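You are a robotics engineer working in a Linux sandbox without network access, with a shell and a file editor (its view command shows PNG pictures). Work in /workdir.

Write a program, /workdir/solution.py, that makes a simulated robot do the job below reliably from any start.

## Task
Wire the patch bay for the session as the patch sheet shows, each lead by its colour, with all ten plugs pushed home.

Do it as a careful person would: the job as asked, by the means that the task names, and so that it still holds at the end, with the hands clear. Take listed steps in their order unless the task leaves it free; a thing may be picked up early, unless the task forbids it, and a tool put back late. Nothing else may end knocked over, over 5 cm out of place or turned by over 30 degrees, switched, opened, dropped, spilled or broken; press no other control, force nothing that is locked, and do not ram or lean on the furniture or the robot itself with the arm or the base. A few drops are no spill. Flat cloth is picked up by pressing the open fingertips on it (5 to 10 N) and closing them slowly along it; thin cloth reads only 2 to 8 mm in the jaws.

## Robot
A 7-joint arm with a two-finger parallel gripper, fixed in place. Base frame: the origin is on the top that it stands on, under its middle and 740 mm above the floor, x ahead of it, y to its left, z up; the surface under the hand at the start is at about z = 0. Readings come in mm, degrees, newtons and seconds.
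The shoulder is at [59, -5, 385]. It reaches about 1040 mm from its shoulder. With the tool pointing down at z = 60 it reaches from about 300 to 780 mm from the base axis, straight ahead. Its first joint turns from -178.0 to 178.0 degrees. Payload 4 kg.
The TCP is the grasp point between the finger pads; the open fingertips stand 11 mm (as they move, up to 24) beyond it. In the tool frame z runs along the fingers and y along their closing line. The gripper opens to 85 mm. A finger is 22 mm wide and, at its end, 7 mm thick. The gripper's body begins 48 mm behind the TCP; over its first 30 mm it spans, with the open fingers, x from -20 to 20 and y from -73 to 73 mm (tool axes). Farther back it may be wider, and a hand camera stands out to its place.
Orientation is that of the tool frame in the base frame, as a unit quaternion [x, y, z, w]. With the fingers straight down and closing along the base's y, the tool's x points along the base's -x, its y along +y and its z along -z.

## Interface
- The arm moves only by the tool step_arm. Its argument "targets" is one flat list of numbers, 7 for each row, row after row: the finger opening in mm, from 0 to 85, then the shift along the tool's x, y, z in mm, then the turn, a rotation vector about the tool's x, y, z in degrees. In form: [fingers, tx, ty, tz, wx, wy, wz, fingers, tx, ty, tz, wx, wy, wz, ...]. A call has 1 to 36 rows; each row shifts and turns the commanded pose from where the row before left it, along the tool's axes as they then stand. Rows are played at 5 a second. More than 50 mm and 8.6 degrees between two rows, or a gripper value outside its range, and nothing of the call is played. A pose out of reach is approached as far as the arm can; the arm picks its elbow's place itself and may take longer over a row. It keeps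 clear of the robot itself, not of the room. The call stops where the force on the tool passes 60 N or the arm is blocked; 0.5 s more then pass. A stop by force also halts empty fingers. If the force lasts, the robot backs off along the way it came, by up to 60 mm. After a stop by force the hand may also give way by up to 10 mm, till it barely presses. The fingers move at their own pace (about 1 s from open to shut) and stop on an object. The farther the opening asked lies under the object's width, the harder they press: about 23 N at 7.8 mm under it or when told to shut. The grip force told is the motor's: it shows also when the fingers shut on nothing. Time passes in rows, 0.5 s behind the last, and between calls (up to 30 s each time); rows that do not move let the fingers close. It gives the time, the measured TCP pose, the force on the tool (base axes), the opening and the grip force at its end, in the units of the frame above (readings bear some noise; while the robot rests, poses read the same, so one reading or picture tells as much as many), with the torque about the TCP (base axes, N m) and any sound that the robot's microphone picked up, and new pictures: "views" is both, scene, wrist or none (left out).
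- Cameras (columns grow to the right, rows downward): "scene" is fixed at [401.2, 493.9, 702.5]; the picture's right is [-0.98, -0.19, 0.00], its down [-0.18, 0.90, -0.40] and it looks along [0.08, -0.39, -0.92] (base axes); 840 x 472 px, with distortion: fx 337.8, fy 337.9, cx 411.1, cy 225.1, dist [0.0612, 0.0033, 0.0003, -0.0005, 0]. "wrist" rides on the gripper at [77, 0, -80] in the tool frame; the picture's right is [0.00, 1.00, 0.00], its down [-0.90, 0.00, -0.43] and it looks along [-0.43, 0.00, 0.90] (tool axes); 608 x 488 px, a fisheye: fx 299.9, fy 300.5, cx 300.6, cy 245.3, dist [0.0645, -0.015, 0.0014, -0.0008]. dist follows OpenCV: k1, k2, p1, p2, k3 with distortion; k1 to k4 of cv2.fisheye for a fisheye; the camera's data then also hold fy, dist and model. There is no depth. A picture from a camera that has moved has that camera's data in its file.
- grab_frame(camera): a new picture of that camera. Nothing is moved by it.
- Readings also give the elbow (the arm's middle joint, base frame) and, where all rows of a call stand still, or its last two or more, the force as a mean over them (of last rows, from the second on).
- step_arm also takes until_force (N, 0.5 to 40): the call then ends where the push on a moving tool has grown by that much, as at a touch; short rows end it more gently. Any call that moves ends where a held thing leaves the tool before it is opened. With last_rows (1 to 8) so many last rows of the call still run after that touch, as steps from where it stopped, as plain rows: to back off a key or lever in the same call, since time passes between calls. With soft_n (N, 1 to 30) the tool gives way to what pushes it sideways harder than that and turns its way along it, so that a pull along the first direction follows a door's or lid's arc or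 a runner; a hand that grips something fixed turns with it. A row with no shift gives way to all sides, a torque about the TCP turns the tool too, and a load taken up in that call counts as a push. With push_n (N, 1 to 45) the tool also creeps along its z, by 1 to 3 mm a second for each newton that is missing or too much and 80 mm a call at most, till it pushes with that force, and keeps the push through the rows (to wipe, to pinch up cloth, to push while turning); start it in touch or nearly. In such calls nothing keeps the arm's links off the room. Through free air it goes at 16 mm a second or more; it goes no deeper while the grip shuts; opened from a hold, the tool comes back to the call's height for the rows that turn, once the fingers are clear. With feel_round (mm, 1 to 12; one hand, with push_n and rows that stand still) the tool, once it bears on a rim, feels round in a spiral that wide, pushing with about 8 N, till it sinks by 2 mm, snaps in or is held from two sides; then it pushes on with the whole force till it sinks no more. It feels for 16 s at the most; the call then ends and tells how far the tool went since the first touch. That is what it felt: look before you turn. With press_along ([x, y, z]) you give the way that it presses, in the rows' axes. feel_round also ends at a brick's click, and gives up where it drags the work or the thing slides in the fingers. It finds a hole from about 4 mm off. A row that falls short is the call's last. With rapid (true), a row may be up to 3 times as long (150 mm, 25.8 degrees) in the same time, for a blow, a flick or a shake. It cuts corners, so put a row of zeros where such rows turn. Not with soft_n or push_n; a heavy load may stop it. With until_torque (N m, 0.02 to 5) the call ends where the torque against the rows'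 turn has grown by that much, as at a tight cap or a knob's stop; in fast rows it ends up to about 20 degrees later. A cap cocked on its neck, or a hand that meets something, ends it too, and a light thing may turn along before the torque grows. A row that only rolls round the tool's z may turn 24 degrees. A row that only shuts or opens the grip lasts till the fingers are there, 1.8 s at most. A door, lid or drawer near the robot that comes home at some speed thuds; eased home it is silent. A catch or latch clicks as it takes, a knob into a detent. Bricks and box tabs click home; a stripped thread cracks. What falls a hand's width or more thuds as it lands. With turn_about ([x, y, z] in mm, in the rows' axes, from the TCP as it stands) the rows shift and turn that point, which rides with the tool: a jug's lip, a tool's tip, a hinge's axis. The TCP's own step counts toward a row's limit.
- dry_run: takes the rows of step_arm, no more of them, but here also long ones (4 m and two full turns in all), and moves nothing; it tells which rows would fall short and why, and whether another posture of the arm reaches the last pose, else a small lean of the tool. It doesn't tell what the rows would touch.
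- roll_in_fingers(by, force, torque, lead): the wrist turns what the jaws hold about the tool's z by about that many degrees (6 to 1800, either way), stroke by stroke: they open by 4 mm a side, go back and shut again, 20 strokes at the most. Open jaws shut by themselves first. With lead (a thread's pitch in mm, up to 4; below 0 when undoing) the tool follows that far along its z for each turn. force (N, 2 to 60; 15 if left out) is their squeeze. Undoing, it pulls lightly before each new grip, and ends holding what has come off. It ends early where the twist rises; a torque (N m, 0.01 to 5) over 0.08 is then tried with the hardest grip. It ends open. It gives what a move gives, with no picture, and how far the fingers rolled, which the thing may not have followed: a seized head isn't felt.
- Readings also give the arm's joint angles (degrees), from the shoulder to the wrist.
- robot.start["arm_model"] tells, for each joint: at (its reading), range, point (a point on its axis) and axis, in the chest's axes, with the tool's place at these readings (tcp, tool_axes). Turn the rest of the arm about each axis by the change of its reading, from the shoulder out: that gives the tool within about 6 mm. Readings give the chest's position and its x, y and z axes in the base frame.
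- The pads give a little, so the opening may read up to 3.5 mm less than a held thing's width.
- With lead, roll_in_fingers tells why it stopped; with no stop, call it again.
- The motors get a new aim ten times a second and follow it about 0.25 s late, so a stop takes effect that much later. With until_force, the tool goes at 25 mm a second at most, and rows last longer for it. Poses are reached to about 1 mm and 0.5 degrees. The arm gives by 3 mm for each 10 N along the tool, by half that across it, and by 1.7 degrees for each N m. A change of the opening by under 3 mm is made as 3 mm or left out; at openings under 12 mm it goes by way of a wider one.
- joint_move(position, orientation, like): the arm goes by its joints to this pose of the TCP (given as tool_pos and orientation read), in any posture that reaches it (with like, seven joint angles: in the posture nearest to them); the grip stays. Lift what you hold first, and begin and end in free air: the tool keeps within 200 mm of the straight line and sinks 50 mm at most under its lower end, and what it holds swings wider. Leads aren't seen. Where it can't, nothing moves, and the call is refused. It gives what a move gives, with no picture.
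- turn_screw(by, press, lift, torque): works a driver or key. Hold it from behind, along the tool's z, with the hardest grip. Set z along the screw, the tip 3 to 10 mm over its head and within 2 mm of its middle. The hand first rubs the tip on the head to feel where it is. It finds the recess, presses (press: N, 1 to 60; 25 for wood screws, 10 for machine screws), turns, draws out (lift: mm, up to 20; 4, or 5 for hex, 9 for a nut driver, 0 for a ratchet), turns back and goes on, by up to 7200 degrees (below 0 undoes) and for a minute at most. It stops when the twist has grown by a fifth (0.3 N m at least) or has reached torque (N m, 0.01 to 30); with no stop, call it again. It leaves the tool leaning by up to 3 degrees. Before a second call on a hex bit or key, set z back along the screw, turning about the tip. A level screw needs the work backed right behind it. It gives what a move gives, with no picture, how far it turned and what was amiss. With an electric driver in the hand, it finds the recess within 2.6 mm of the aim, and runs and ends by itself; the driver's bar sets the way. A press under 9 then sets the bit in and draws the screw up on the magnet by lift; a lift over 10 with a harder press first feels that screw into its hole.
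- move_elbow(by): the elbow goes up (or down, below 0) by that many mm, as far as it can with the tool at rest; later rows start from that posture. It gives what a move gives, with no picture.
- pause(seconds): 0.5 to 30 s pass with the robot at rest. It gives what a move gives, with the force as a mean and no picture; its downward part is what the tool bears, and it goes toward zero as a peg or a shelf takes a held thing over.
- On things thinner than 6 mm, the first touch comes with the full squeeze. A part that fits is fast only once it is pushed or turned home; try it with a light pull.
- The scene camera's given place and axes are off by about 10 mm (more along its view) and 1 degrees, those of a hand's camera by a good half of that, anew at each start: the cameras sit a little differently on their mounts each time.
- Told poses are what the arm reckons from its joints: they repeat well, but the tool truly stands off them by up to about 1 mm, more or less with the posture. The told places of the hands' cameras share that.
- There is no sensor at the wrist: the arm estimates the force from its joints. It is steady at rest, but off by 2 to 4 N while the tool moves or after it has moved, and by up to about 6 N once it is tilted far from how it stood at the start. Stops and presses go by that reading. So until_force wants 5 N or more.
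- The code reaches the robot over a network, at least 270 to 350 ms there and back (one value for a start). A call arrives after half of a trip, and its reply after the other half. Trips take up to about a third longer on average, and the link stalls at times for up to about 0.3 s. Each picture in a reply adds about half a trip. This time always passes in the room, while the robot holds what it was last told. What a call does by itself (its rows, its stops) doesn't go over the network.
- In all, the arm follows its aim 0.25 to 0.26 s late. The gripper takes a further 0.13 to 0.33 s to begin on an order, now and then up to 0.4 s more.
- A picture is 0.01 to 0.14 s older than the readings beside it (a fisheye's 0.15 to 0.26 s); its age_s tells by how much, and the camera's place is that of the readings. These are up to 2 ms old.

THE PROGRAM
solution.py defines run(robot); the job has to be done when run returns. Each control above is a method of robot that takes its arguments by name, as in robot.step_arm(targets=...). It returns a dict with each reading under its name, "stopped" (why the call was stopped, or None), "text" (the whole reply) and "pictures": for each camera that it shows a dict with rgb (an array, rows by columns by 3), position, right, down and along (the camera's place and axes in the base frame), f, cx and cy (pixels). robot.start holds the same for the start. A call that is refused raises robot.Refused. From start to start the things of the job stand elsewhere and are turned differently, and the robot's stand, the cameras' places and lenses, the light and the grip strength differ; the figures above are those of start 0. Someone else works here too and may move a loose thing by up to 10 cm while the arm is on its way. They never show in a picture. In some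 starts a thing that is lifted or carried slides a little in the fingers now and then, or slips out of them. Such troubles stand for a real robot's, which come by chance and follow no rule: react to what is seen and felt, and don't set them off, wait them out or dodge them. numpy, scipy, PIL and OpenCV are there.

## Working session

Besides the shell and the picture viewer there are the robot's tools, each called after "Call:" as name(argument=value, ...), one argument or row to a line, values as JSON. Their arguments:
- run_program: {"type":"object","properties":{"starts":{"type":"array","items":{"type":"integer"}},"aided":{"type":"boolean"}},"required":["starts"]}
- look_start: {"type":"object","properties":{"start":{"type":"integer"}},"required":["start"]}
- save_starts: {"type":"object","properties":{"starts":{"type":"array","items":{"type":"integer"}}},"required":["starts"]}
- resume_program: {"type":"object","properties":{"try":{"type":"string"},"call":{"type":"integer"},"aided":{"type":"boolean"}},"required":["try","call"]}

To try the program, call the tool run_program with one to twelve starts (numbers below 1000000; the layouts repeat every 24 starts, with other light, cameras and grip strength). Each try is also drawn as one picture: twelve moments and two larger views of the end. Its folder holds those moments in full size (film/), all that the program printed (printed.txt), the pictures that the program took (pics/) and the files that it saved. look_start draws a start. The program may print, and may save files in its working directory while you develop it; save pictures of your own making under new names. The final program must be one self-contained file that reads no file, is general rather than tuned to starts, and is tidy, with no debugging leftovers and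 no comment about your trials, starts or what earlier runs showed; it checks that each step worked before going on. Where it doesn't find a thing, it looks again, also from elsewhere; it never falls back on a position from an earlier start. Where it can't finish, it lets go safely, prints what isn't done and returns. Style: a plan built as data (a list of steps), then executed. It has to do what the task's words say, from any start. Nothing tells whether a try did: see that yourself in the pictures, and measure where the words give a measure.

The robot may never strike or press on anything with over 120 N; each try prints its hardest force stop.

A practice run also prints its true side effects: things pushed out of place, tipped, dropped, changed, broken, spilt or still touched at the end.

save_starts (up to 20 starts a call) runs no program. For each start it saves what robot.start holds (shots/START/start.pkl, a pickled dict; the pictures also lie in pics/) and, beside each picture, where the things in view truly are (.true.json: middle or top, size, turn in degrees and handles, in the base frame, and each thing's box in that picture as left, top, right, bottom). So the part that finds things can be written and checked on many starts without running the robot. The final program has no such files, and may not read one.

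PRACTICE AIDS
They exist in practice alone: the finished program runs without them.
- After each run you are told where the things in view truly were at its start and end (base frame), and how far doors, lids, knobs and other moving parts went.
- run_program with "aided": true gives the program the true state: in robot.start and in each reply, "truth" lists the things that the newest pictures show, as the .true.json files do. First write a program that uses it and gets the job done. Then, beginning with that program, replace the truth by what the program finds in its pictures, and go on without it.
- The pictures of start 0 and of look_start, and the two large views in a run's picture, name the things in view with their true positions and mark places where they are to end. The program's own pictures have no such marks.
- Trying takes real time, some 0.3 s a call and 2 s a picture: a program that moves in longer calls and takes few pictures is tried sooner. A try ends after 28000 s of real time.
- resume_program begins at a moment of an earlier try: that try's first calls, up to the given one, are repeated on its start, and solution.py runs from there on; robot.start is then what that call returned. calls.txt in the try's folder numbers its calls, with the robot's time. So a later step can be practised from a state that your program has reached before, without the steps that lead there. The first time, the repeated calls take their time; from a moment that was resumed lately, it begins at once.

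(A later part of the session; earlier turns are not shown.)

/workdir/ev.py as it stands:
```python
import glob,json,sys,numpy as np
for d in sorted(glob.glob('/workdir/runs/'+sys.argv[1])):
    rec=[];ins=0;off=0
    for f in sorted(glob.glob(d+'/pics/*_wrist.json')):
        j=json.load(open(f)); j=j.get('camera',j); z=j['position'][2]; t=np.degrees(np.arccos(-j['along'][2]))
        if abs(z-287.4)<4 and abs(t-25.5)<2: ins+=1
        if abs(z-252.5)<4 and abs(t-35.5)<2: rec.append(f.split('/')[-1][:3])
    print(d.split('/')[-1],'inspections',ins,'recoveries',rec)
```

Call:
run_program(
  starts=[217,218,219,225,228,230,231,232,234,235,236,237],
)

```text
start 217: the program ran to its end; ended at 670 s after 189 calls; force stops 0; side effects: none; picture: runs/023_start217/film.png
truly, at the start (base frame, mm): red patch lead middle [705.0, -342.0, 3.0]; red plug middle [668.0, -461.0, 7.0], turned 153.0 degrees; red plug middle [631.0, -442.0, 7.0], turned 153.0 degrees; yellow patch lead middle [437.0, 47.0, 3.0]; yellow plug middle [365.0, -55.0, 7.0], turned 135.0 degrees; yellow plug middle [335.0, -26.0, 7.0], turned 135.0 degrees; blue patch lead middle [332.0, 66.0, 3.0]; blue plug middle [262.0, -37.0, 7.0], turned 136.0 degrees; blue plug middle [232.0, -8.0, 7.0], turned 136.0 degrees; green patch lead middle [766.0, -476.0, 3.0]; green plug middle [700.0, -582.0, 7.0], turned 138.0 degrees; green plug middle [668.0, -554.0, 7.0], turned 138.0 degrees; white patch lead middle [272.0, 154.0, 3.0]; white plug middle [204.0, 49.0, 7.0], turned 137.0 degrees; white plug middle [173.0, 78.0, 7.0], turned 137.0 degrees; patch sheet middle [288.0, -415.0, 133.0], turned 142.0 degrees
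truly, at the end (base frame, mm): red patch lead middle [693.0, -180.0, 29.0]; red plug middle [585.0, -236.0, 32.0], turned 142.0 degrees; red plug middle [651.0, -287.0, 71.0], turned 143.0 degrees; yellow patch lead middle [633.0, -142.0, 31.0]; yellow plug middle [519.0, -184.0, 71.0], turned 142.0 degrees; yellow plug middle [629.0, -270.0, 32.0], turned 143.0 degrees; blue patch lead middle [516.0, -43.0, 28.0]; blue plug middle [408.0, -98.0, 32.0], turned 142.0 degrees; blue plug middle [474.0, -150.0, 71.0], turned 143.0 degrees; green patch lead middle [644.0, -140.0, 32.0]; green plug middle [541.0, -201.0, 32.0], turned 142.0 degrees; green plug middle [607.0, -253.0, 71.0], turned 142.0 degrees; white patch lead middle [512.0, -27.0, 39.0]; white plug middle [452.0, -133.0, 32.0], turned 142.0 degrees; white plug middle [430.0, -115.0, 71.0], turned 143.0 degrees; patch bay middle [486.0, -248.0, 46.0], turned 142.0 degrees
10 of 10 plugs are home.

start 218: the program ran to its end; ended at 635 s after 181 calls; force stops 0; side effects: none; picture: runs/023_start218/film.png
truly, at the start (base frame, mm): red patch lead middle [761.0, 239.0, 3.0]; red plug middle [789.0, 117.0, 7.0], turned -177.0 degrees; yellow patch lead middle [266.0, 221.0, 3.0]; yellow plug middle [288.0, 98.0, 7.0], turned -179.0 degrees; yellow plug middle [246.0, 97.0, 7.0], turned -179.0 degrees; blue patch lead middle [230.0, 330.0, 3.0]; blue plug middle [221.0, 206.0, 7.0], turned 166.0 degrees; blue plug middle [180.0, 216.0, 7.0], turned 166.0 degrees; green patch lead middle [866.0, 298.0, 3.0]; green plug middle [907.0, 180.0, 7.0], turned -171.0 degrees; green plug middle [865.0, 173.0, 7.0], turned -171.0 degrees; white patch lead middle [115.0, 362.0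, 3.0]; white plug middle [134.0, 238.0, 7.0], turned 179.0 degrees; white plug middle [92.0, 239.0, 7.0], turned 179.0 degrees; patch bay middle [525.0, 155.0, 46.0], turned 171.0 degrees; patch sheet middle [646.0, -76.0, 133.0], turned -174.0 degrees
truly, at the end (base frame, mm): red patch lead middle [673.0, 315.0, 29.0]; red plug middle [605.0, 214.0, 32.0], turned 171.0 degrees; red plug middle [687.0, 201.0, 71.0], turned 171.0 degrees; yellow patch lead middle [602.0, 319.0, 31.0]; yellow plug middle [522.0, 226.0, 71.0], turned 171.0 degrees; yellow plug middle [660.0, 205.0, 32.0], turned 171.0 degrees; blue patch lead middle [451.0, 349.0, 28.0]; blue plug middle [383.0, 248.0, 32.0], turned 171.0 degrees; blue plug middle [466.0, 235.0, 71.0], turned 171.0 degrees; green patch lead middle [610.0, 326.0, 32.0]; green plug middle [549.0, 222.0, 32.0], turned 171.0 degrees; green plug middle [632.0, 209.0, 71.0], turned 171.0 degrees; white patch lead middle [438.0, 362.0, 40.0]; white plug middle [438.0, 239.0, 32.0], turned 171.0 degrees; white plug middle [411.0, 244.0, 71.0], turned 171.0 degrees; patch bay middle [525.0, 155.0, 46.0], turned 171.0 degrees
10 of 10 plugs are home.

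start 219: the program ran to its end; ended at 656 s after 194 calls; force stops 0; side effects: none; picture: runs/023_start219/film.png
truly, at the start (base frame, mm): red patch lead middle [785.0, 278.0, 3.0]; red plug middle [806.0, 155.0, 7.0], turned -180.0 degrees; red plug middle [764.0, 155.0, 7.0], turned -180.0 degrees; yellow patch lead middle [270.0, 268.0, 3.0]; yellow plug middle [294.0, 145.0, 7.0], turned -179.0 degrees; yellow plug middle [252.0, 144.0, 7.0], turned -179.0 degrees; blue patch lead middle [147.0, 191.0, 3.0]; blue plug middle [175.0, 69.0, 7.0], turned -177.0 degrees; blue plug middle [133.0, 67.0, 7.0], turned -177.0 degrees; green patch lead middle [890.0, 216.0, 3.0]; green plug middle [911.0, 93.0, 7.0], turned -180.0 degrees; green plug middle [869.0, 93.0, 7.0], turned -180.0 degrees; white patch lead middle [86.0, 378.0, 3.0]; white plug middle [112.0, 257.0, 7.0], turned -179.0 degrees; white plug middle [72.0, 254.0, 7.0], turned -177.0 degrees; patch bay middle [528.0, 132.0, 46.0], turned 166.0 degrees
truly, at the end (base frame, mm): red patch lead middle [686.0, 288.0, 28.0]; red plug middle [694.0, 164.0, 71.0], turned 166.0 degrees; red plug middle [613.0, 184.0, 32.0], turned 166.0 degrees; yellow patch lead middle [617.0, 288.0, 29.0]; yellow plug middle [531.0, 203.0, 71.0], turned 166.0 degrees; yellow plug middle [667.0, 170.0, 32.0], turned 167.0 degrees; blue patch lead middle [471.0, 331.0, 29.0]; blue plug middle [395.0, 236.0, 32.0], turned 166.0 degrees; blue plug middle [477.0, 217.0, 71.0], turned 167.0 degrees; green patch lead middle [628.0, 294.0, 31.0]; green plug middle [558.0, 197.0, 32.0], turned 166.0 degrees; green plug middle [640.0, 177.0, 71.0], turned 166.0 degrees; white patch lead middle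 [459.0, 345.0, 41.0]; white plug middle [449.0, 223.0, 32.0], turned 166.0 degrees; white plug middle [422.0, 230.0, 71.0], turned 166.0 degrees; patch bay middle [528.0, 132.0, 46.0], turned 166.0 degrees
10 of 10 plugs are home.

start 225: the program ran to its end; ended at 657 s after 189 calls; force stops 0; side effects: none; picture: runs/023_start225/film.png
truly, at the start (base frame, mm): red patch lead middle [688.0, 406.0, 3.0]; red plug middle [718.0, 284.0, 7.0], turned -176.0 degrees; red plug middle [676.0, 281.0, 7.0], turned -176.0 degrees; yellow patch lead middle [275.0, 341.0, 3.0]; yellow plug middle [311.0, 220.0, 7.0], turned -173.0 degrees; yellow plug middle [269.0, 215.0, 7.0], turned -173.0 degrees; blue patch lead middle [153.0, 195.0, 3.0]; blue plug middle [195.0, 86.0, 7.0], turned -155.0 degrees; blue plug middle [157.0, 69.0, 7.0], turned -155.0 degrees; green patch lead middle [888.0, 178.0, 3.0]; green plug middle [909.0, 55.0, 7.0], turned 180.0 degrees; green plug middle [867.0, 55.0, 7.0], turned 180.0 degrees; white patch lead middle [30.0, 368.0, 3.0]; white plug middle [112.0, 274.0, 7.0], turned -149.0 degrees; white plug middle [77.0, 252.0, 7.0], turned -149.0 degrees; patch bay middle [537.0, 156.0, 46.0], turned 180.0 degrees
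truly, at the end (base frame, mm): red patch lead middle [656.0, 343.0, 29.0]; red plug middle [691.0, 224.0, 71.0], turned 180.0 degrees; red plug middle [607.0, 225.0, 32.0], turned 179.0 degrees; yellow patch lead middle [589.0, 329.0, 29.0]; yellow plug middle [524.0, 226.0, 71.0], turned 179.0 degrees; yellow plug middle [663.0, 225.0, 32.0], turned -180.0 degrees; blue patch lead middle [433.0, 336.0, 28.0]; blue plug middle [384.0, 227.0, 32.0], turned 179.0 degrees; blue plug middle [467.0, 226.0, 71.0], turned 180.0 degrees; green patch lead middle [597.0, 336.0, 31.0]; green plug middle [552.0, 226.0, 32.0], turned 179.0 degrees; green plug middle [635.0, 225.0, 71.0], turned 180.0 degrees; white patch lead middle [421.0, 347.0, 43.0]; white plug middle [439.0, 226.0, 32.0], turned 180.0 degrees; white plug middle [411.0, 227.0, 71.0], turned 180.0 degrees; patch bay middle [537.0, 156.0, 46.0], turned 180.0 degrees
10 of 10 plugs are home.

start 228: the program ran to its end; ended at 639 s after 182 calls; force stops 0; side effects: none; picture: runs/023_start228/film.png
truly, at the start (base frame, mm): red patch lead middle [795.0, 322.0, 3.0]; red plug middle [800.0, 197.0, 7.0], turned 173.0 degrees; red plug middle [758.0, 202.0, 7.0], turned 173.0 degrees; yellow patch lead middle [291.0, 257.0, 3.0]; yellow plug middle [296.0, 132.0, 7.0], turned 173.0 degrees; yellow plug middle [254.0, 137.0, 7.0], turned 173.0 degrees; blue patch lead middle [211.0, 376.0, 3.0]; blue plug middle [215.0, 251.0, 7.0], turned 172.0 degrees; blue plug middle [174.0, 257.0, 7.0], turned 172.0 degrees; green patch lead middle [878.0, 293.0, 3.0]; green plug middle [883.0, 168.0, 7.0], turned 172.0 degrees; green plug middle [841.0, 174.0, 7.0], turned 172.0 degrees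; white patch lead middle [30.0, 377.0, 3.0]; white plug middle [111.0, 281.0, 7.0], turned -149.0 degrees; white plug middle [74.0, 260.0, 7.0], turned -149.0 degrees; patch sheet middle [460.0, -40.0, 133.0], turned 180.0 degrees
truly, at the end (base frame, mm): red patch lead middle [666.0, 347.0, 29.0]; red plug middle [602.0, 243.0, 32.0], turned 173.0 degrees; red plug middle [685.0, 233.0, 71.0], turned 174.0 degrees; yellow patch lead middle [599.0, 339.0, 28.0]; yellow plug middle [658.0, 236.0, 32.0], turned 174.0 degrees; yellow plug middle [519.0, 253.0, 71.0], turned 173.0 degrees; blue patch lead middle [443.0, 373.0, 28.0]; blue plug middle [380.0, 270.0, 32.0], turned 173.0 degrees; blue plug middle [463.0, 260.0, 71.0], turned 173.0 degrees; green patch lead middle [612.0, 352.0, 29.0]; green plug middle [547.0, 250.0, 32.0], turned 173.0 degrees; green plug middle [630.0, 240.0, 71.0], turned 173.0 degrees; white patch lead middle [430.0, 385.0, 41.0]; white plug middle [435.0, 263.0, 32.0], turned 173.0 degrees; white plug middle [407.0, 266.0, 71.0], turned 173.0 degrees; patch bay middle [524.0, 182.0, 46.0], turned 173.0 degrees
10 of 10 plugs are home.

start 230: the program ran to its end; ended at 661 s after 196 calls; force stops 0; side effects: none; picture: runs/023_start230/film.png
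truly, at the start (base frame, mm): red patch lead middle [747.0, -368.0, 3.0]; red plug middle [657.0, -455.0, 7.0], turned 125.0 degrees; yellow patch lead middle [591.0, 9.0, 4.0]; yellow plug middle [480.0, -48.0, 7.0], turned 106.0 degrees; yellow plug middle [465.0, -1.0, 7.0], turned 104.0 degrees; blue patch lead middle [433.0, -12.0, 3.0]; blue plug middle [325.0, -71.0, 7.0], turned 109.0 degrees; blue plug middle [309.0, -32.0, 7.0], turned 111.0 degrees; green patch lead middle [874.0, -393.0, 3.0]; green plug middle [810.0, -500.0, 7.0], turned 139.0 degrees; green plug middle [778.0, -473.0, 7.0], turned 139.0 degrees; white patch lead middle [343.0, 223.0, 3.0]; white plug middle [288.0, 110.0, 7.0], turned 144.0 degrees; white plug middle [254.0, 135.0, 7.0], turned 144.0 degrees; patch bay middle [497.0, -242.0, 46.0], turned 135.0 degrees; patch sheet middle [327.0, -390.0, 133.0], turned 136.0 degrees
truly, at the end (base frame, mm): red patch lead middle [711.0, -200.0, 29.0]; red plug middle [596.0, -242.0, 32.0], turned 135.0 degrees; red plug middle [656.0, -301.0, 71.0], turned 136.0 degrees; yellow patch lead middle [656.0, -155.0, 31.0]; yellow plug middle [536.0, -183.0, 71.0], turned 135.0 degrees; yellow plug middle [636.0, -281.0, 32.0], turned 136.0 degrees; blue patch lead middle [551.0, -42.0, 28.0]; blue plug middle [437.0, -85.0, 32.0], turned 135.0 degrees; blue plug middle [496.0, -143.0, 71.0], turned 136.0 degrees; green patch lead middle [667.0, -154.0, 33.0]; green plug middle [556.0, -203.0, 32.0], turned 135.0 degrees; green plug middle [616.0, -261.0, 71.0], turned 135.0 degrees; white patch lead middle [548.0, -25.0, 42.0]; white plug middle [477.0, -124.0, 32.0], turned 135.0 degrees; white plug middle [457.0, -104.0, 71.0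], turned 135.0 degrees; patch bay middle [497.0, -243.0, 46.0], turned 135.0 degrees
10 of 10 plugs are home.

start 231: the program ran to its end; ended at 671 s after 190 calls; force stops 0; side effects: none; picture: runs/023_start231/film.png
truly, at the start (base frame, mm): red patch lead middle [688.0, -426.0, 3.0]; red plug middle [636.0, -540.0, 7.0], turned 146.0 degrees; red plug middle [601.0, -516.0, 7.0], turned 146.0 degrees; yellow patch lead middle [392.0, 18.0, 3.0]; yellow plug middle [330.0, -91.0, 7.0], turned 141.0 degrees; yellow plug middle [298.0, -64.0, 7.0], turned 141.0 degrees; blue patch lead middle [345.0, 71.0, 3.0]; blue plug middle [268.0, -27.0, 7.0], turned 132.0 degrees; blue plug middle [240.0, 4.0, 7.0], turned 132.0 degrees; green patch lead middle [858.0, -364.0, 3.0]; green plug middle [786.0, -466.0, 7.0], turned 135.0 degrees; green plug middle [756.0, -436.0, 7.0], turned 135.0 degrees; white patch lead middle [284.0, 155.0, 3.0]; white plug middle [226.0, 44.0, 7.0], turned 143.0 degrees; white plug middle [192.0, 70.0, 7.0], turned 143.0 degrees; patch bay middle [467.0, -272.0, 46.0], turned 138.0 degrees
truly, at the end (base frame, mm): red patch lead middle [679.0, -209.0, 28.0]; red plug middle [628.0, -322.0, 71.0], turned 138.0 degrees; red plug middle [566.0, -267.0, 32.0], turned 138.0 degrees; yellow patch lead middle [620.0, -176.0, 30.0]; yellow plug middle [503.0, -211.0, 71.0], turned 138.0 degrees; yellow plug middle [608.0, -303.0, 32.0], turned 139.0 degrees; blue patch lead middle [510.0, -70.0, 28.0]; blue plug middle [398.0, -118.0, 32.0], turned 138.0 degrees; blue plug middle [461.0, -174.0, 71.0], turned 139.0 degrees; green patch lead middle [631.0, -176.0, 31.0]; green plug middle [524.0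, -229.0, 32.0], turned 138.0 degrees; green plug middle [586.0, -285.0, 71.0], turned 138.0 degrees; white patch lead middle [506.0, -53.0, 41.0]; white plug middle [440.0, -155.0, 32.0], turned 139.0 degrees; white plug middle [419.0, -136.0, 71.0], turned 139.0 degrees; patch bay middle [467.0, -272.0, 46.0], turned 138.0 degrees
10 of 10 plugs are home.

start 232: the program ran to its end; ended at 729 s after 214 calls; force stops 0; side effects: none; picture: runs/023_start232/film.png
truly, at the start (base frame, mm): red patch lead middle [757.0, -303.0, 3.0]; red plug middle [703.0, -416.0, 7.0], turned 145.0 degrees; yellow patch lead middle [470.0, 104.0, 5.0]; yellow plug middle [407.0, -4.0, 7.0], turned 140.0 degrees; yellow plug middle [374.0, 25.0, 7.0], turned 139.0 degrees; blue patch lead middle [393.0, 34.0, 3.0]; blue plug middle [319.0, -67.0, 7.0], turned 134.0 degrees; blue plug middle [290.0, -37.0, 7.0], turned 134.0 degrees; green patch lead middle [839.0, -307.0, 3.0]; green plug middle [842.0, -432.0, 7.0], turned 172.0 degrees; green plug middle [801.0, -426.0, 7.0], turned 172.0 degrees; white patch lead middle [418.0, 176.0, 3.0]; white plug middle [304.0, 126.0, 7.0], turned 104.0 degrees; white plug middle [294.0, 166.0, 7.0], turned 104.0 degrees; patch sheet middle [346.0, -416.0, 133.0], turned 141.0 degrees; patch bay middle [506.0, -228.0, 46.0], turned 128.0 degrees
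truly, at the end (base frame, mm): red patch lead middle [720.0, -207.0, 28.0]; red plug middle [604.0, -239.0, 32.0], turned 128.0 degrees; red plug middle [657.0, -305.0, 71.0], turned 129.0 degrees; yellow patch lead middle [673.0, -161.0, 28.0]; yellow plug middle [552.0, -174.0, 71.0], turned 128.0 degrees; yellow plug middle [639.0, -283.0, 32.0], turned 129.0 degrees; blue patch lead middle [583.0, -36.0, 28.0]; blue plug middle [465.0, -64.0, 32.0], turned 128.0 degrees; blue plug middle [517.0, -130.0, 71.0], turned 129.0 degrees; green patch lead middle [683.0, -171.0, 30.0]; green plug middle [570.0, -195.0, 32.0], turned -52.0 degrees; green plug middle [622.0, -261.0, 71.0], turned 129.0 degrees; white patch lead middle [583.0, -18.0, 41.0]; white plug middle [500.0, -108.0, 32.0], turned 128.0 degrees; white plug middle [482.0, -86.0, 71.0], turned 129.0 degrees; patch bay middle [506.0, -228.0, 46.0], turned 128.0 degrees
10 of 10 plugs are home.

start 234: the program ran to its end; ended at 670 s after 190 calls; force stops 0; side effects: none; picture: runs/023_start234/film.png
truly, at the start (base frame, mm): red patch lead middle [807.0, 397.0, 3.0]; red plug middle [809.0, 272.0, 7.0], turned 171.0 degrees; red plug middle [767.0, 279.0, 7.0], turned 170.0 degrees; yellow patch lead middle [293.0, 368.0, 3.0]; yellow plug middle [312.0, 244.0, 7.0], turned 179.0 degrees; yellow plug middle [269.0, 244.0, 8.0], turned 179.0 degrees; blue patch lead middle [195.0, 347.0, 3.0]; blue plug middle [215.0, 224.0, 7.0], turned 179.0 degrees; blue plug middle [173.0, 225.0, 7.0], turned 179.0 degrees; green patch lead middle [770.0, 187.0, 3.0]; green plug middle [842.0, 85.0, 7.0], turned -154.0 degrees; green plug middle [804.0, 67.0, 7.0], turned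 -154.0 degrees; white patch lead middle [248.0, 163.0, 3.0]; white plug middle [194.0, 51.0, 7.0], turned 144.0 degrees; white plug middle [159.0, 76.0, 7.0], turned 144.0 degrees; patch bay middle [533.0, 130.0, 46.0], turned -168.0 degrees
truly, at the end (base frame, mm): red patch lead middle [607.0, 339.0, 28.0]; red plug middle [669.0, 231.0, 71.0], turned -168.0 degrees; red plug middle [587.0, 213.0, 32.0], turned -168.0 degrees; yellow patch lead middle [546.0, 311.0, 29.0]; yellow plug middle [505.0, 196.0, 71.0], turned -168.0 degrees; yellow plug middle [641.0, 225.0, 32.0], turned -167.0 degrees; blue patch lead middle [395.0, 284.0, 28.0]; blue plug middle [368.0, 166.0, 32.0], turned -168.0 degrees; blue plug middle [450.0, 184.0, 71.0], turned -168.0 degrees; green patch lead middle [553.0, 320.0, 31.0]; green plug middle [532.0, 202.0, 32.0], turned -168.0 degrees; green plug middle [614.0, 219.0, 71.0], turned -168.0 degrees; white patch lead middle [380.0, 292.0, 39.0]; white plug middle [422.0, 178.0, 32.0], turned -168.0 degrees; white plug middle [395.0, 172.0, 71.0], turned -167.0 degrees; patch bay middle [533.0, 130.0, 46.0], turned -168.0 degrees
10 of 10 plugs are home.

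start 235: the program ran to its end; ended at 682 s after 196 calls; force stops 0; side effects: none; picture: runs/023_start235/film.png
truly, at the start (base frame, mm): red patch lead middle [779.0, -260.0, 3.0]; red plug middle [694.0, -352.0, 7.0], turned 127.0 degrees; red plug middle [669.0, -318.0, 7.0], turned 127.0 degrees; yellow patch lead middle [554.0, 29.0, 3.0]; yellow plug middle [473.0, -66.0, 7.0], turned 130.0 degrees; yellow plug middle [446.0, -34.0, 7.0], turned 130.0 degrees; blue patch lead middle [369.0, 67.0, 3.0]; blue plug middle [296.0, -34.0, 7.0], turned 134.0 degrees; blue plug middle [266.0, -4.0, 7.0], turned 134.0 degrees; green patch lead middle [773.0, -494.0, 3.0]; green plug middle [689.0, -587.0, 7.0], turned 128.0 degrees; green plug middle [663.0, -554.0, 7.0], turned 128.0 degrees; white patch lead middle [293.0, 160.0, 3.0]; white plug middle [218.0, 61.0, 7.0], turned 133.0 degrees; white plug middle [189.0, 91.0, 7.0], turned 133.0 degrees
truly, at the end (base frame, mm): red patch lead middle [673.0, -254.0, 29.0]; red plug middle [609.0, -360.0, 71.0], turned 132.0 degrees; red plug middle [553.0, -298.0, 32.0], turned 132.0 degrees; yellow patch lead middle [618.0, -214.0, 31.0]; yellow plug middle [497.0, -236.0, 71.0], turned 131.0 degrees; yellow plug middle [590.0, -339.0, 32.0], turned 132.0 degrees; blue patch lead middle [519.0, -96.0, 29.0]; blue plug middle [404.0, -132.0, 32.0], turned 131.0 degrees; blue plug middle [459.0, -194.0, 71.0], turned 132.0 degrees; green patch lead middle [629.0, -215.0, 32.0]; green plug middle [516.0, -256.0, 32.0], turned 132.0 degrees; green plug middle [572.0, -319.0, 71.0], turned 132.0 degrees; white patch lead middle [516.0, -77.0, 39.0]; white plug middle [441.0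, -173.0, 32.0], turned 132.0 degrees; white plug middle [422.0, -152.0, 71.0], turned 132.0 degrees; patch bay middle [454.0, -293.0, 46.0], turned 132.0 degrees
10 of 10 plugs are home.

start 236: the program ran to its end; ended at 650 s after 185 calls; force stops 0; side effects: none; picture: runs/023_start236/film.png
truly, at the start (base frame, mm): red patch lead middle [843.0, -273.0, 3.0]; red plug middle [759.0, -366.0, 7.0], turned 128.0 degrees; red plug middle [733.0, -333.0, 7.0], turned 128.0 degrees; yellow patch lead middle [510.0, 44.0, 3.0]; yellow plug middle [434.0, -55.0, 7.0], turned 133.0 degrees; yellow plug middle [406.0, -25.0, 7.0], turned 133.0 degrees; blue patch lead middle [326.0, -84.0, 3.0]; blue plug middle [237.0, -172.0, 7.0], turned 106.0 degrees; blue plug middle [226.0, -131.0, 7.0], turned 106.0 degrees; green patch lead middle [807.0, -440.0, 3.0]; green plug middle [704.0, -511.0, 7.0], turned 115.0 degrees; green plug middle [686.0, -473.0, 7.0], turned 115.0 degrees; white patch lead middle [287.0, 22.0, 3.0]; white plug middle [209.0, -75.0, 7.0], turned 132.0 degrees; white plug middle [181.0, -44.0, 7.0], turned 132.0 degrees
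truly, at the end (base frame, mm): red patch lead middle [693.0, -244.0, 28.0]; red plug middle [629.0, -351.0, 71.0], turned 132.0 degrees; red plug middle [573.0, -288.0, 32.0], turned 131.0 degrees; yellow patch lead middle [638.0, -205.0, 30.0]; yellow plug middle [517.0, -225.0, 71.0], turned 131.0 degrees; yellow plug middle [610.0, -330.0, 32.0], turned 132.0 degrees; blue patch lead middle [544.0, -93.0, 33.0]; blue plug middle [425.0, -120.0, 32.0], turned 131.0 degrees; blue plug middle [480.0, -183.0, 71.0], turned 131.0 degrees; green patch lead middle [649.0, -205.0, 33.0]; green plug middle [536.0, -246.0, 32.0], turned 131.0 degrees; green plug middle [591.0, -309.0, 71.0], turned 132.0 degrees; white patch lead middle [540.0, -69.0, 37.0]; white plug middle [461.0, -162.0, 32.0], turned 132.0 degrees; white plug middle [443.0, -141.0, 71.0], turned 132.0 degrees; patch bay middle [474.0, -282.0, 46.0], turned 132.0 degrees
10 of 10 plugs are home.

start 237: the program ran to its end; ended at 652 s after 200 calls; force stops 0; side effects: none; picture: runs/023_start237/film.png
truly, at the start (base frame, mm): red patch lead middle [785.0, -243.0, 3.0]; red plug middle [755.0, -364.0, 7.0], turned 156.0 degrees; red plug middle [716.0, -348.0, 7.0], turned 156.0 degrees; yellow patch lead middle [537.0, -20.0, 3.0]; yellow plug middle [455.0, -115.0, 7.0], turned 129.0 degrees; yellow plug middle [428.0, -82.0, 7.0], turned 129.0 degrees; blue patch lead middle [407.0, -23.0, 3.0]; blue plug middle [322.0, -115.0, 7.0], turned 128.0 degrees; blue plug middle [296.0, -82.0, 7.0], turned 128.0 degrees; green patch lead middle [806.0, -407.0, 3.0]; green plug middle [772.0, -528.0, 7.0], turned 154.0 degrees; green plug middle [734.0, -509.0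, 7.0], turned 154.0 degrees; white patch lead middle [231.0, 81.0, 3.0]; white plug middle [226.0, -44.0, 7.0], turned 168.0 degrees; white plug middle [184.0, -35.0, 7.0], turned 168.0 degrees; patch bay middle [453.0, -320.0, 46.0], turned 136.0 degrees
truly, at the end (base frame, mm): red patch lead middle [667.0, -265.0, 28.0]; red plug middle [612.0, -376.0, 71.0], turned 136.0 degrees; red plug middle [552.0, -318.0, 32.0], turned 136.0 degrees; yellow patch lead middle [609.0, -231.0, 28.0]; yellow plug middle [491.0, -260.0, 71.0], turned 136.0 degrees; yellow plug middle [592.0, -357.0, 32.0], turned 137.0 degrees; blue patch lead middle [502.0, -119.0, 28.0]; blue plug middle [390.0, -164.0, 32.0], turned 136.0 degrees; blue plug middle [450.0, -221.0, 71.0], turned 137.0 degrees; green patch lead middle [620.0, -230.0, 31.0]; green plug middle [511.0, -280.0, 32.0], turned 136.0 degrees; green plug middle [572.0, -337.0, 71.0], turned 137.0 degrees; white patch lead middle [500.0, -103.0, 40.0]; white plug middle [430.0, -202.0, 32.0], turned 136.0 degrees; white plug middle [410.0, -183.0, 71.0], turned 137.0 degrees; patch bay middle [453.0, -321.0, 46.0], turned 136.0 degrees
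10 of 10 plugs are home.
```

```bash
cd /workdir; cat ver.py; python3 ver.py <<'E'
217 486 -248 142  651 -287 585 -236  519 -184 629 -270  474 -150 408 -98  607 -253 541 -201  430 -115 452 -133
218 525 155 171  687 201 605 214  522 226 660 205  466 235 383 248  632 209 549 222  411 244 438 239
219 528 132 166  694 164 613 184  531 203 667 170  477 217 395 236  640 177 558 197  422 230 449 223
225 537 156 180  691 224 607 225  524 226 663 225  467 226 384 227  635 225 552 226  411 227 439 226
228 524 182 173  685 233 602 243  519 253 658 236  463 260 380 270  630 240 547 250  407 266 435 263
230 497 -243 135  656 -301 596 -242  536 -183 636 -281  496 -143 437 -85  616 -261 556 -203  457 -104 477 -124
231 467 -272 138  628 -322 566 -267  503 -211 608 -303  461 -174 398 -118  586 -285 524 -229  419 -136 440 -155
232 506 -228 128  657 -305 604 -239  552 -174 639 -283  517 -130 465 -64  622 -261 570 -195  482 -86 500 -108
234 533 130 -168  669 231 587 213  505 196 641 225  450 184 368 166  614 219 532 202  395 172 422 178
235 454 -293 132  609 -360 553 -298  497 -236 590 -339  459 -194 404 -132  572 -319 516 -256  422 -152 441 -173
236 474 -282 132  629 -351 573 -288  517 -225 610 -330  480 -183 425 -120  591 -309 536 -246  443 -141 461 -162
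237 453 -321 136  612 -376 552 -318  491 -260 592 -357  450 -221 390 -164  572 -337 511 -280  410 -183 430 -202
E
python3 ev.py '023*'; ls runs/023_start232
```

```text
import numpy as np,sys
W="Ro0 Ri1 Yo3 Yi0 Bo4 Bi5 Go1 Gi2 Wo5 Wi4".split()
for line in sys.stdin:
    v=[float(x) for x in line.split()]; s,(bx,by,yaw),P=v[0],v[1:4],np.array(v[4:]).reshape(10,2)
    ys=np.array([(154 if k[1]=='o' else 126)-56*int(k[2]) for k in W]); best=None
    for d in np.linspace(-.5,.5,11):
        a=np.radians(yaw+90+d); q=(P-[bx,by])@np.array([[np.cos(a),-np.sin(a)],[np.sin(a),np.cos(a)]])+[60,0]
        if best is None or q[:,0].std()<best[:,0].std(): best=q
    print(int(s),'depth %.1f..%.1f of 30'%(best[:,0].min()+40,best[:,0].max()+40),'off socket max %.1f'%abs(best[:,1]-ys).max())
217 depth 29.1..30.1 of 30 off socket max 0.7
218 depth 29.5..30.3 of 30 off socket max 0.9
219 depth 29.4..30.4 of 30 off socket max 0.4
225 depth 29.9..30.9 of 30 off socket max 0.6
228 depth 29.7..30.7 of 30 off socket max 0.7
230 depth 29.1..30.1 of 30 off socket max 0.9
231 depth 29.6..30.7 of 30 off socket max 0.7
232 depth 29.4..30.4 of 30 off socket max 0.4
234 depth 29.4..30.2 of 30 off socket max 0.5
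235 depth 29.2..30.0 of 30 off socket max 0.9
236 depth 29.4..30.3 of 30 off socket max 0.5
237 depth 29.4..30.3 of 30 off socket max 1.3
023_start217 inspections 20 recoveries []
023_start218 inspections 20 recoveries []
023_start219 inspections 20 recoveries []
023_start225 inspections 20 recoveries []
023_start228 inspections 20 recoveries []
023_start230 inspections 20 recoveries []
023_start231 inspections 20 recoveries []
023_start232 inspections 20 recoveries []
023_start234 inspections 20 recoveries []
023_start235 inspections 20 recoveries []
023_start236 inspections 20 recoveries []
023_start237 inspections 20 recoveries []
calls.txt
film
film.png
pics
printed.txt
solution.py
```

View /workdir/runs/023_start232/film.png

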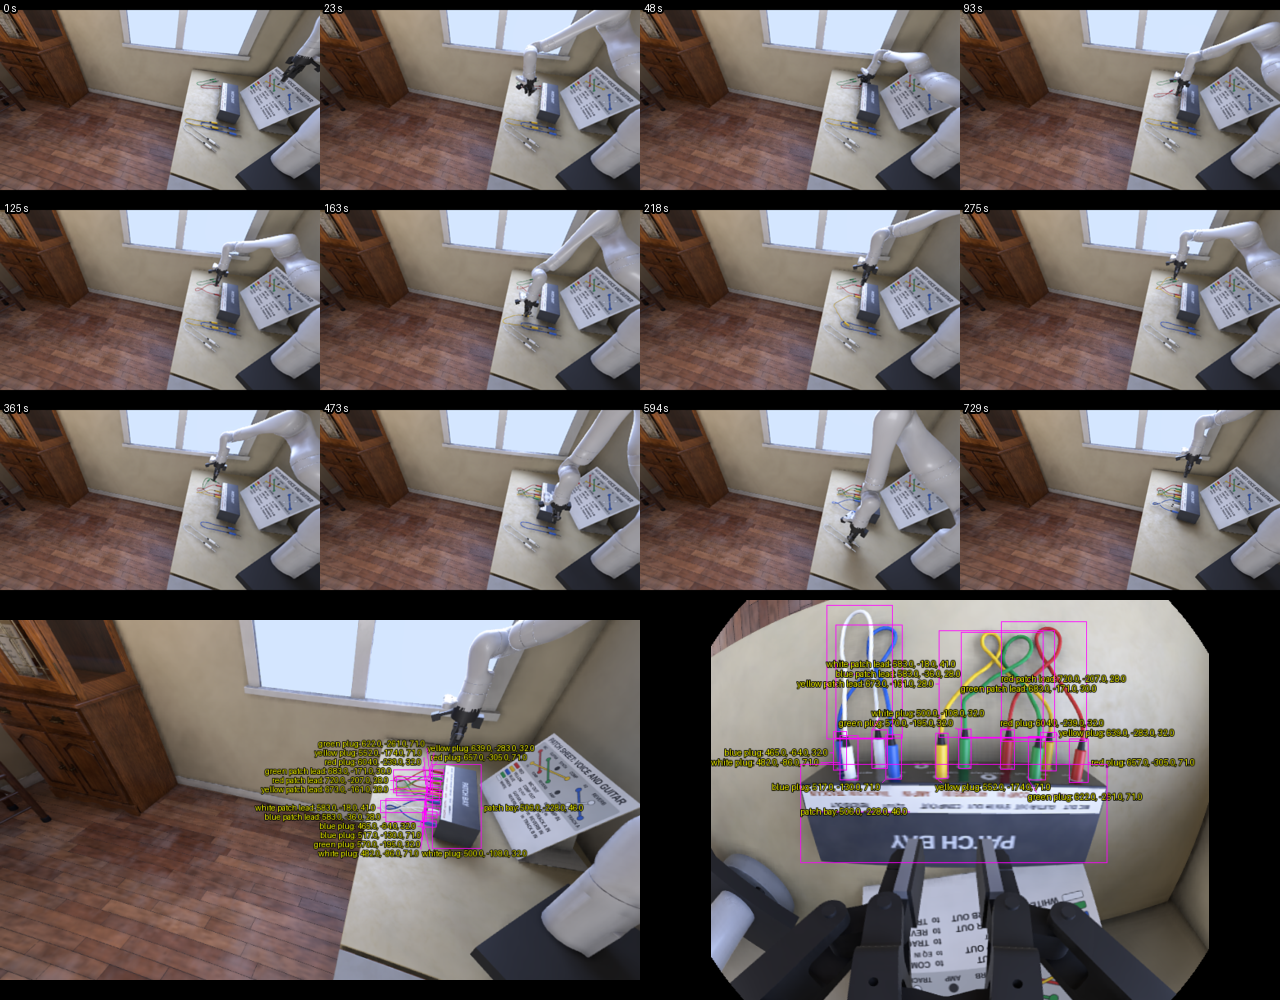

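```bash
cd /workdir && sed -n 14,40p runs/023_start232/calls.txt | cut -c1-170; cat ev.py
```

```text
14 53.2 s step_arm
15 73.2 s step_arm
16 73.6 s grab_frame
17 77.1 s step_arm
18 81.0 s step_arm
19 83.8 s step_arm
20 85.9 s step_arm
21 88.0 s step_arm
22 90.0 s step_arm
23 92.0 s step_arm
24 93.5 s step_arm
25 95.7 s step_arm
26 97.8 s step_arm
27 101.9 s step_arm
28 108.0 s step_arm
29 109.8 s step_arm
30 117.6 s step_arm
31 118.0 s grab_frame
32 120.8 s step_arm
33 124.7 s step_arm
34 127.8 s step_arm
35 130.8 s step_arm
36 132.9 s step_arm
37 134.9 s step_arm
38 137.0 s step_arm
39 138.7 s step_arm
40 140.7 s step_arm
import glob,json,sys,numpy as np
for d in sorted(glob.glob('/workdir/runs/'+sys.argv[1])):
    rec=[];ins=0;off=0
    for f in sorted(glob.glob(d+'/pics/*_wrist.json')):
        j=json.load(open(f)); j=j.get('camera',j); z=j['position'][2]; t=np.degrees(np.arccos(-j['along'][2]))
        if abs(z-287.4)<4 and abs(t-25.5)<2: ins+=1
        if abs(z-252.5)<4 and abs(t-35.5)<2: rec.append(f.split('/')[-1][:3])
    print(d.split('/')[-1],'inspections',ins,'recoveries',rec)
```

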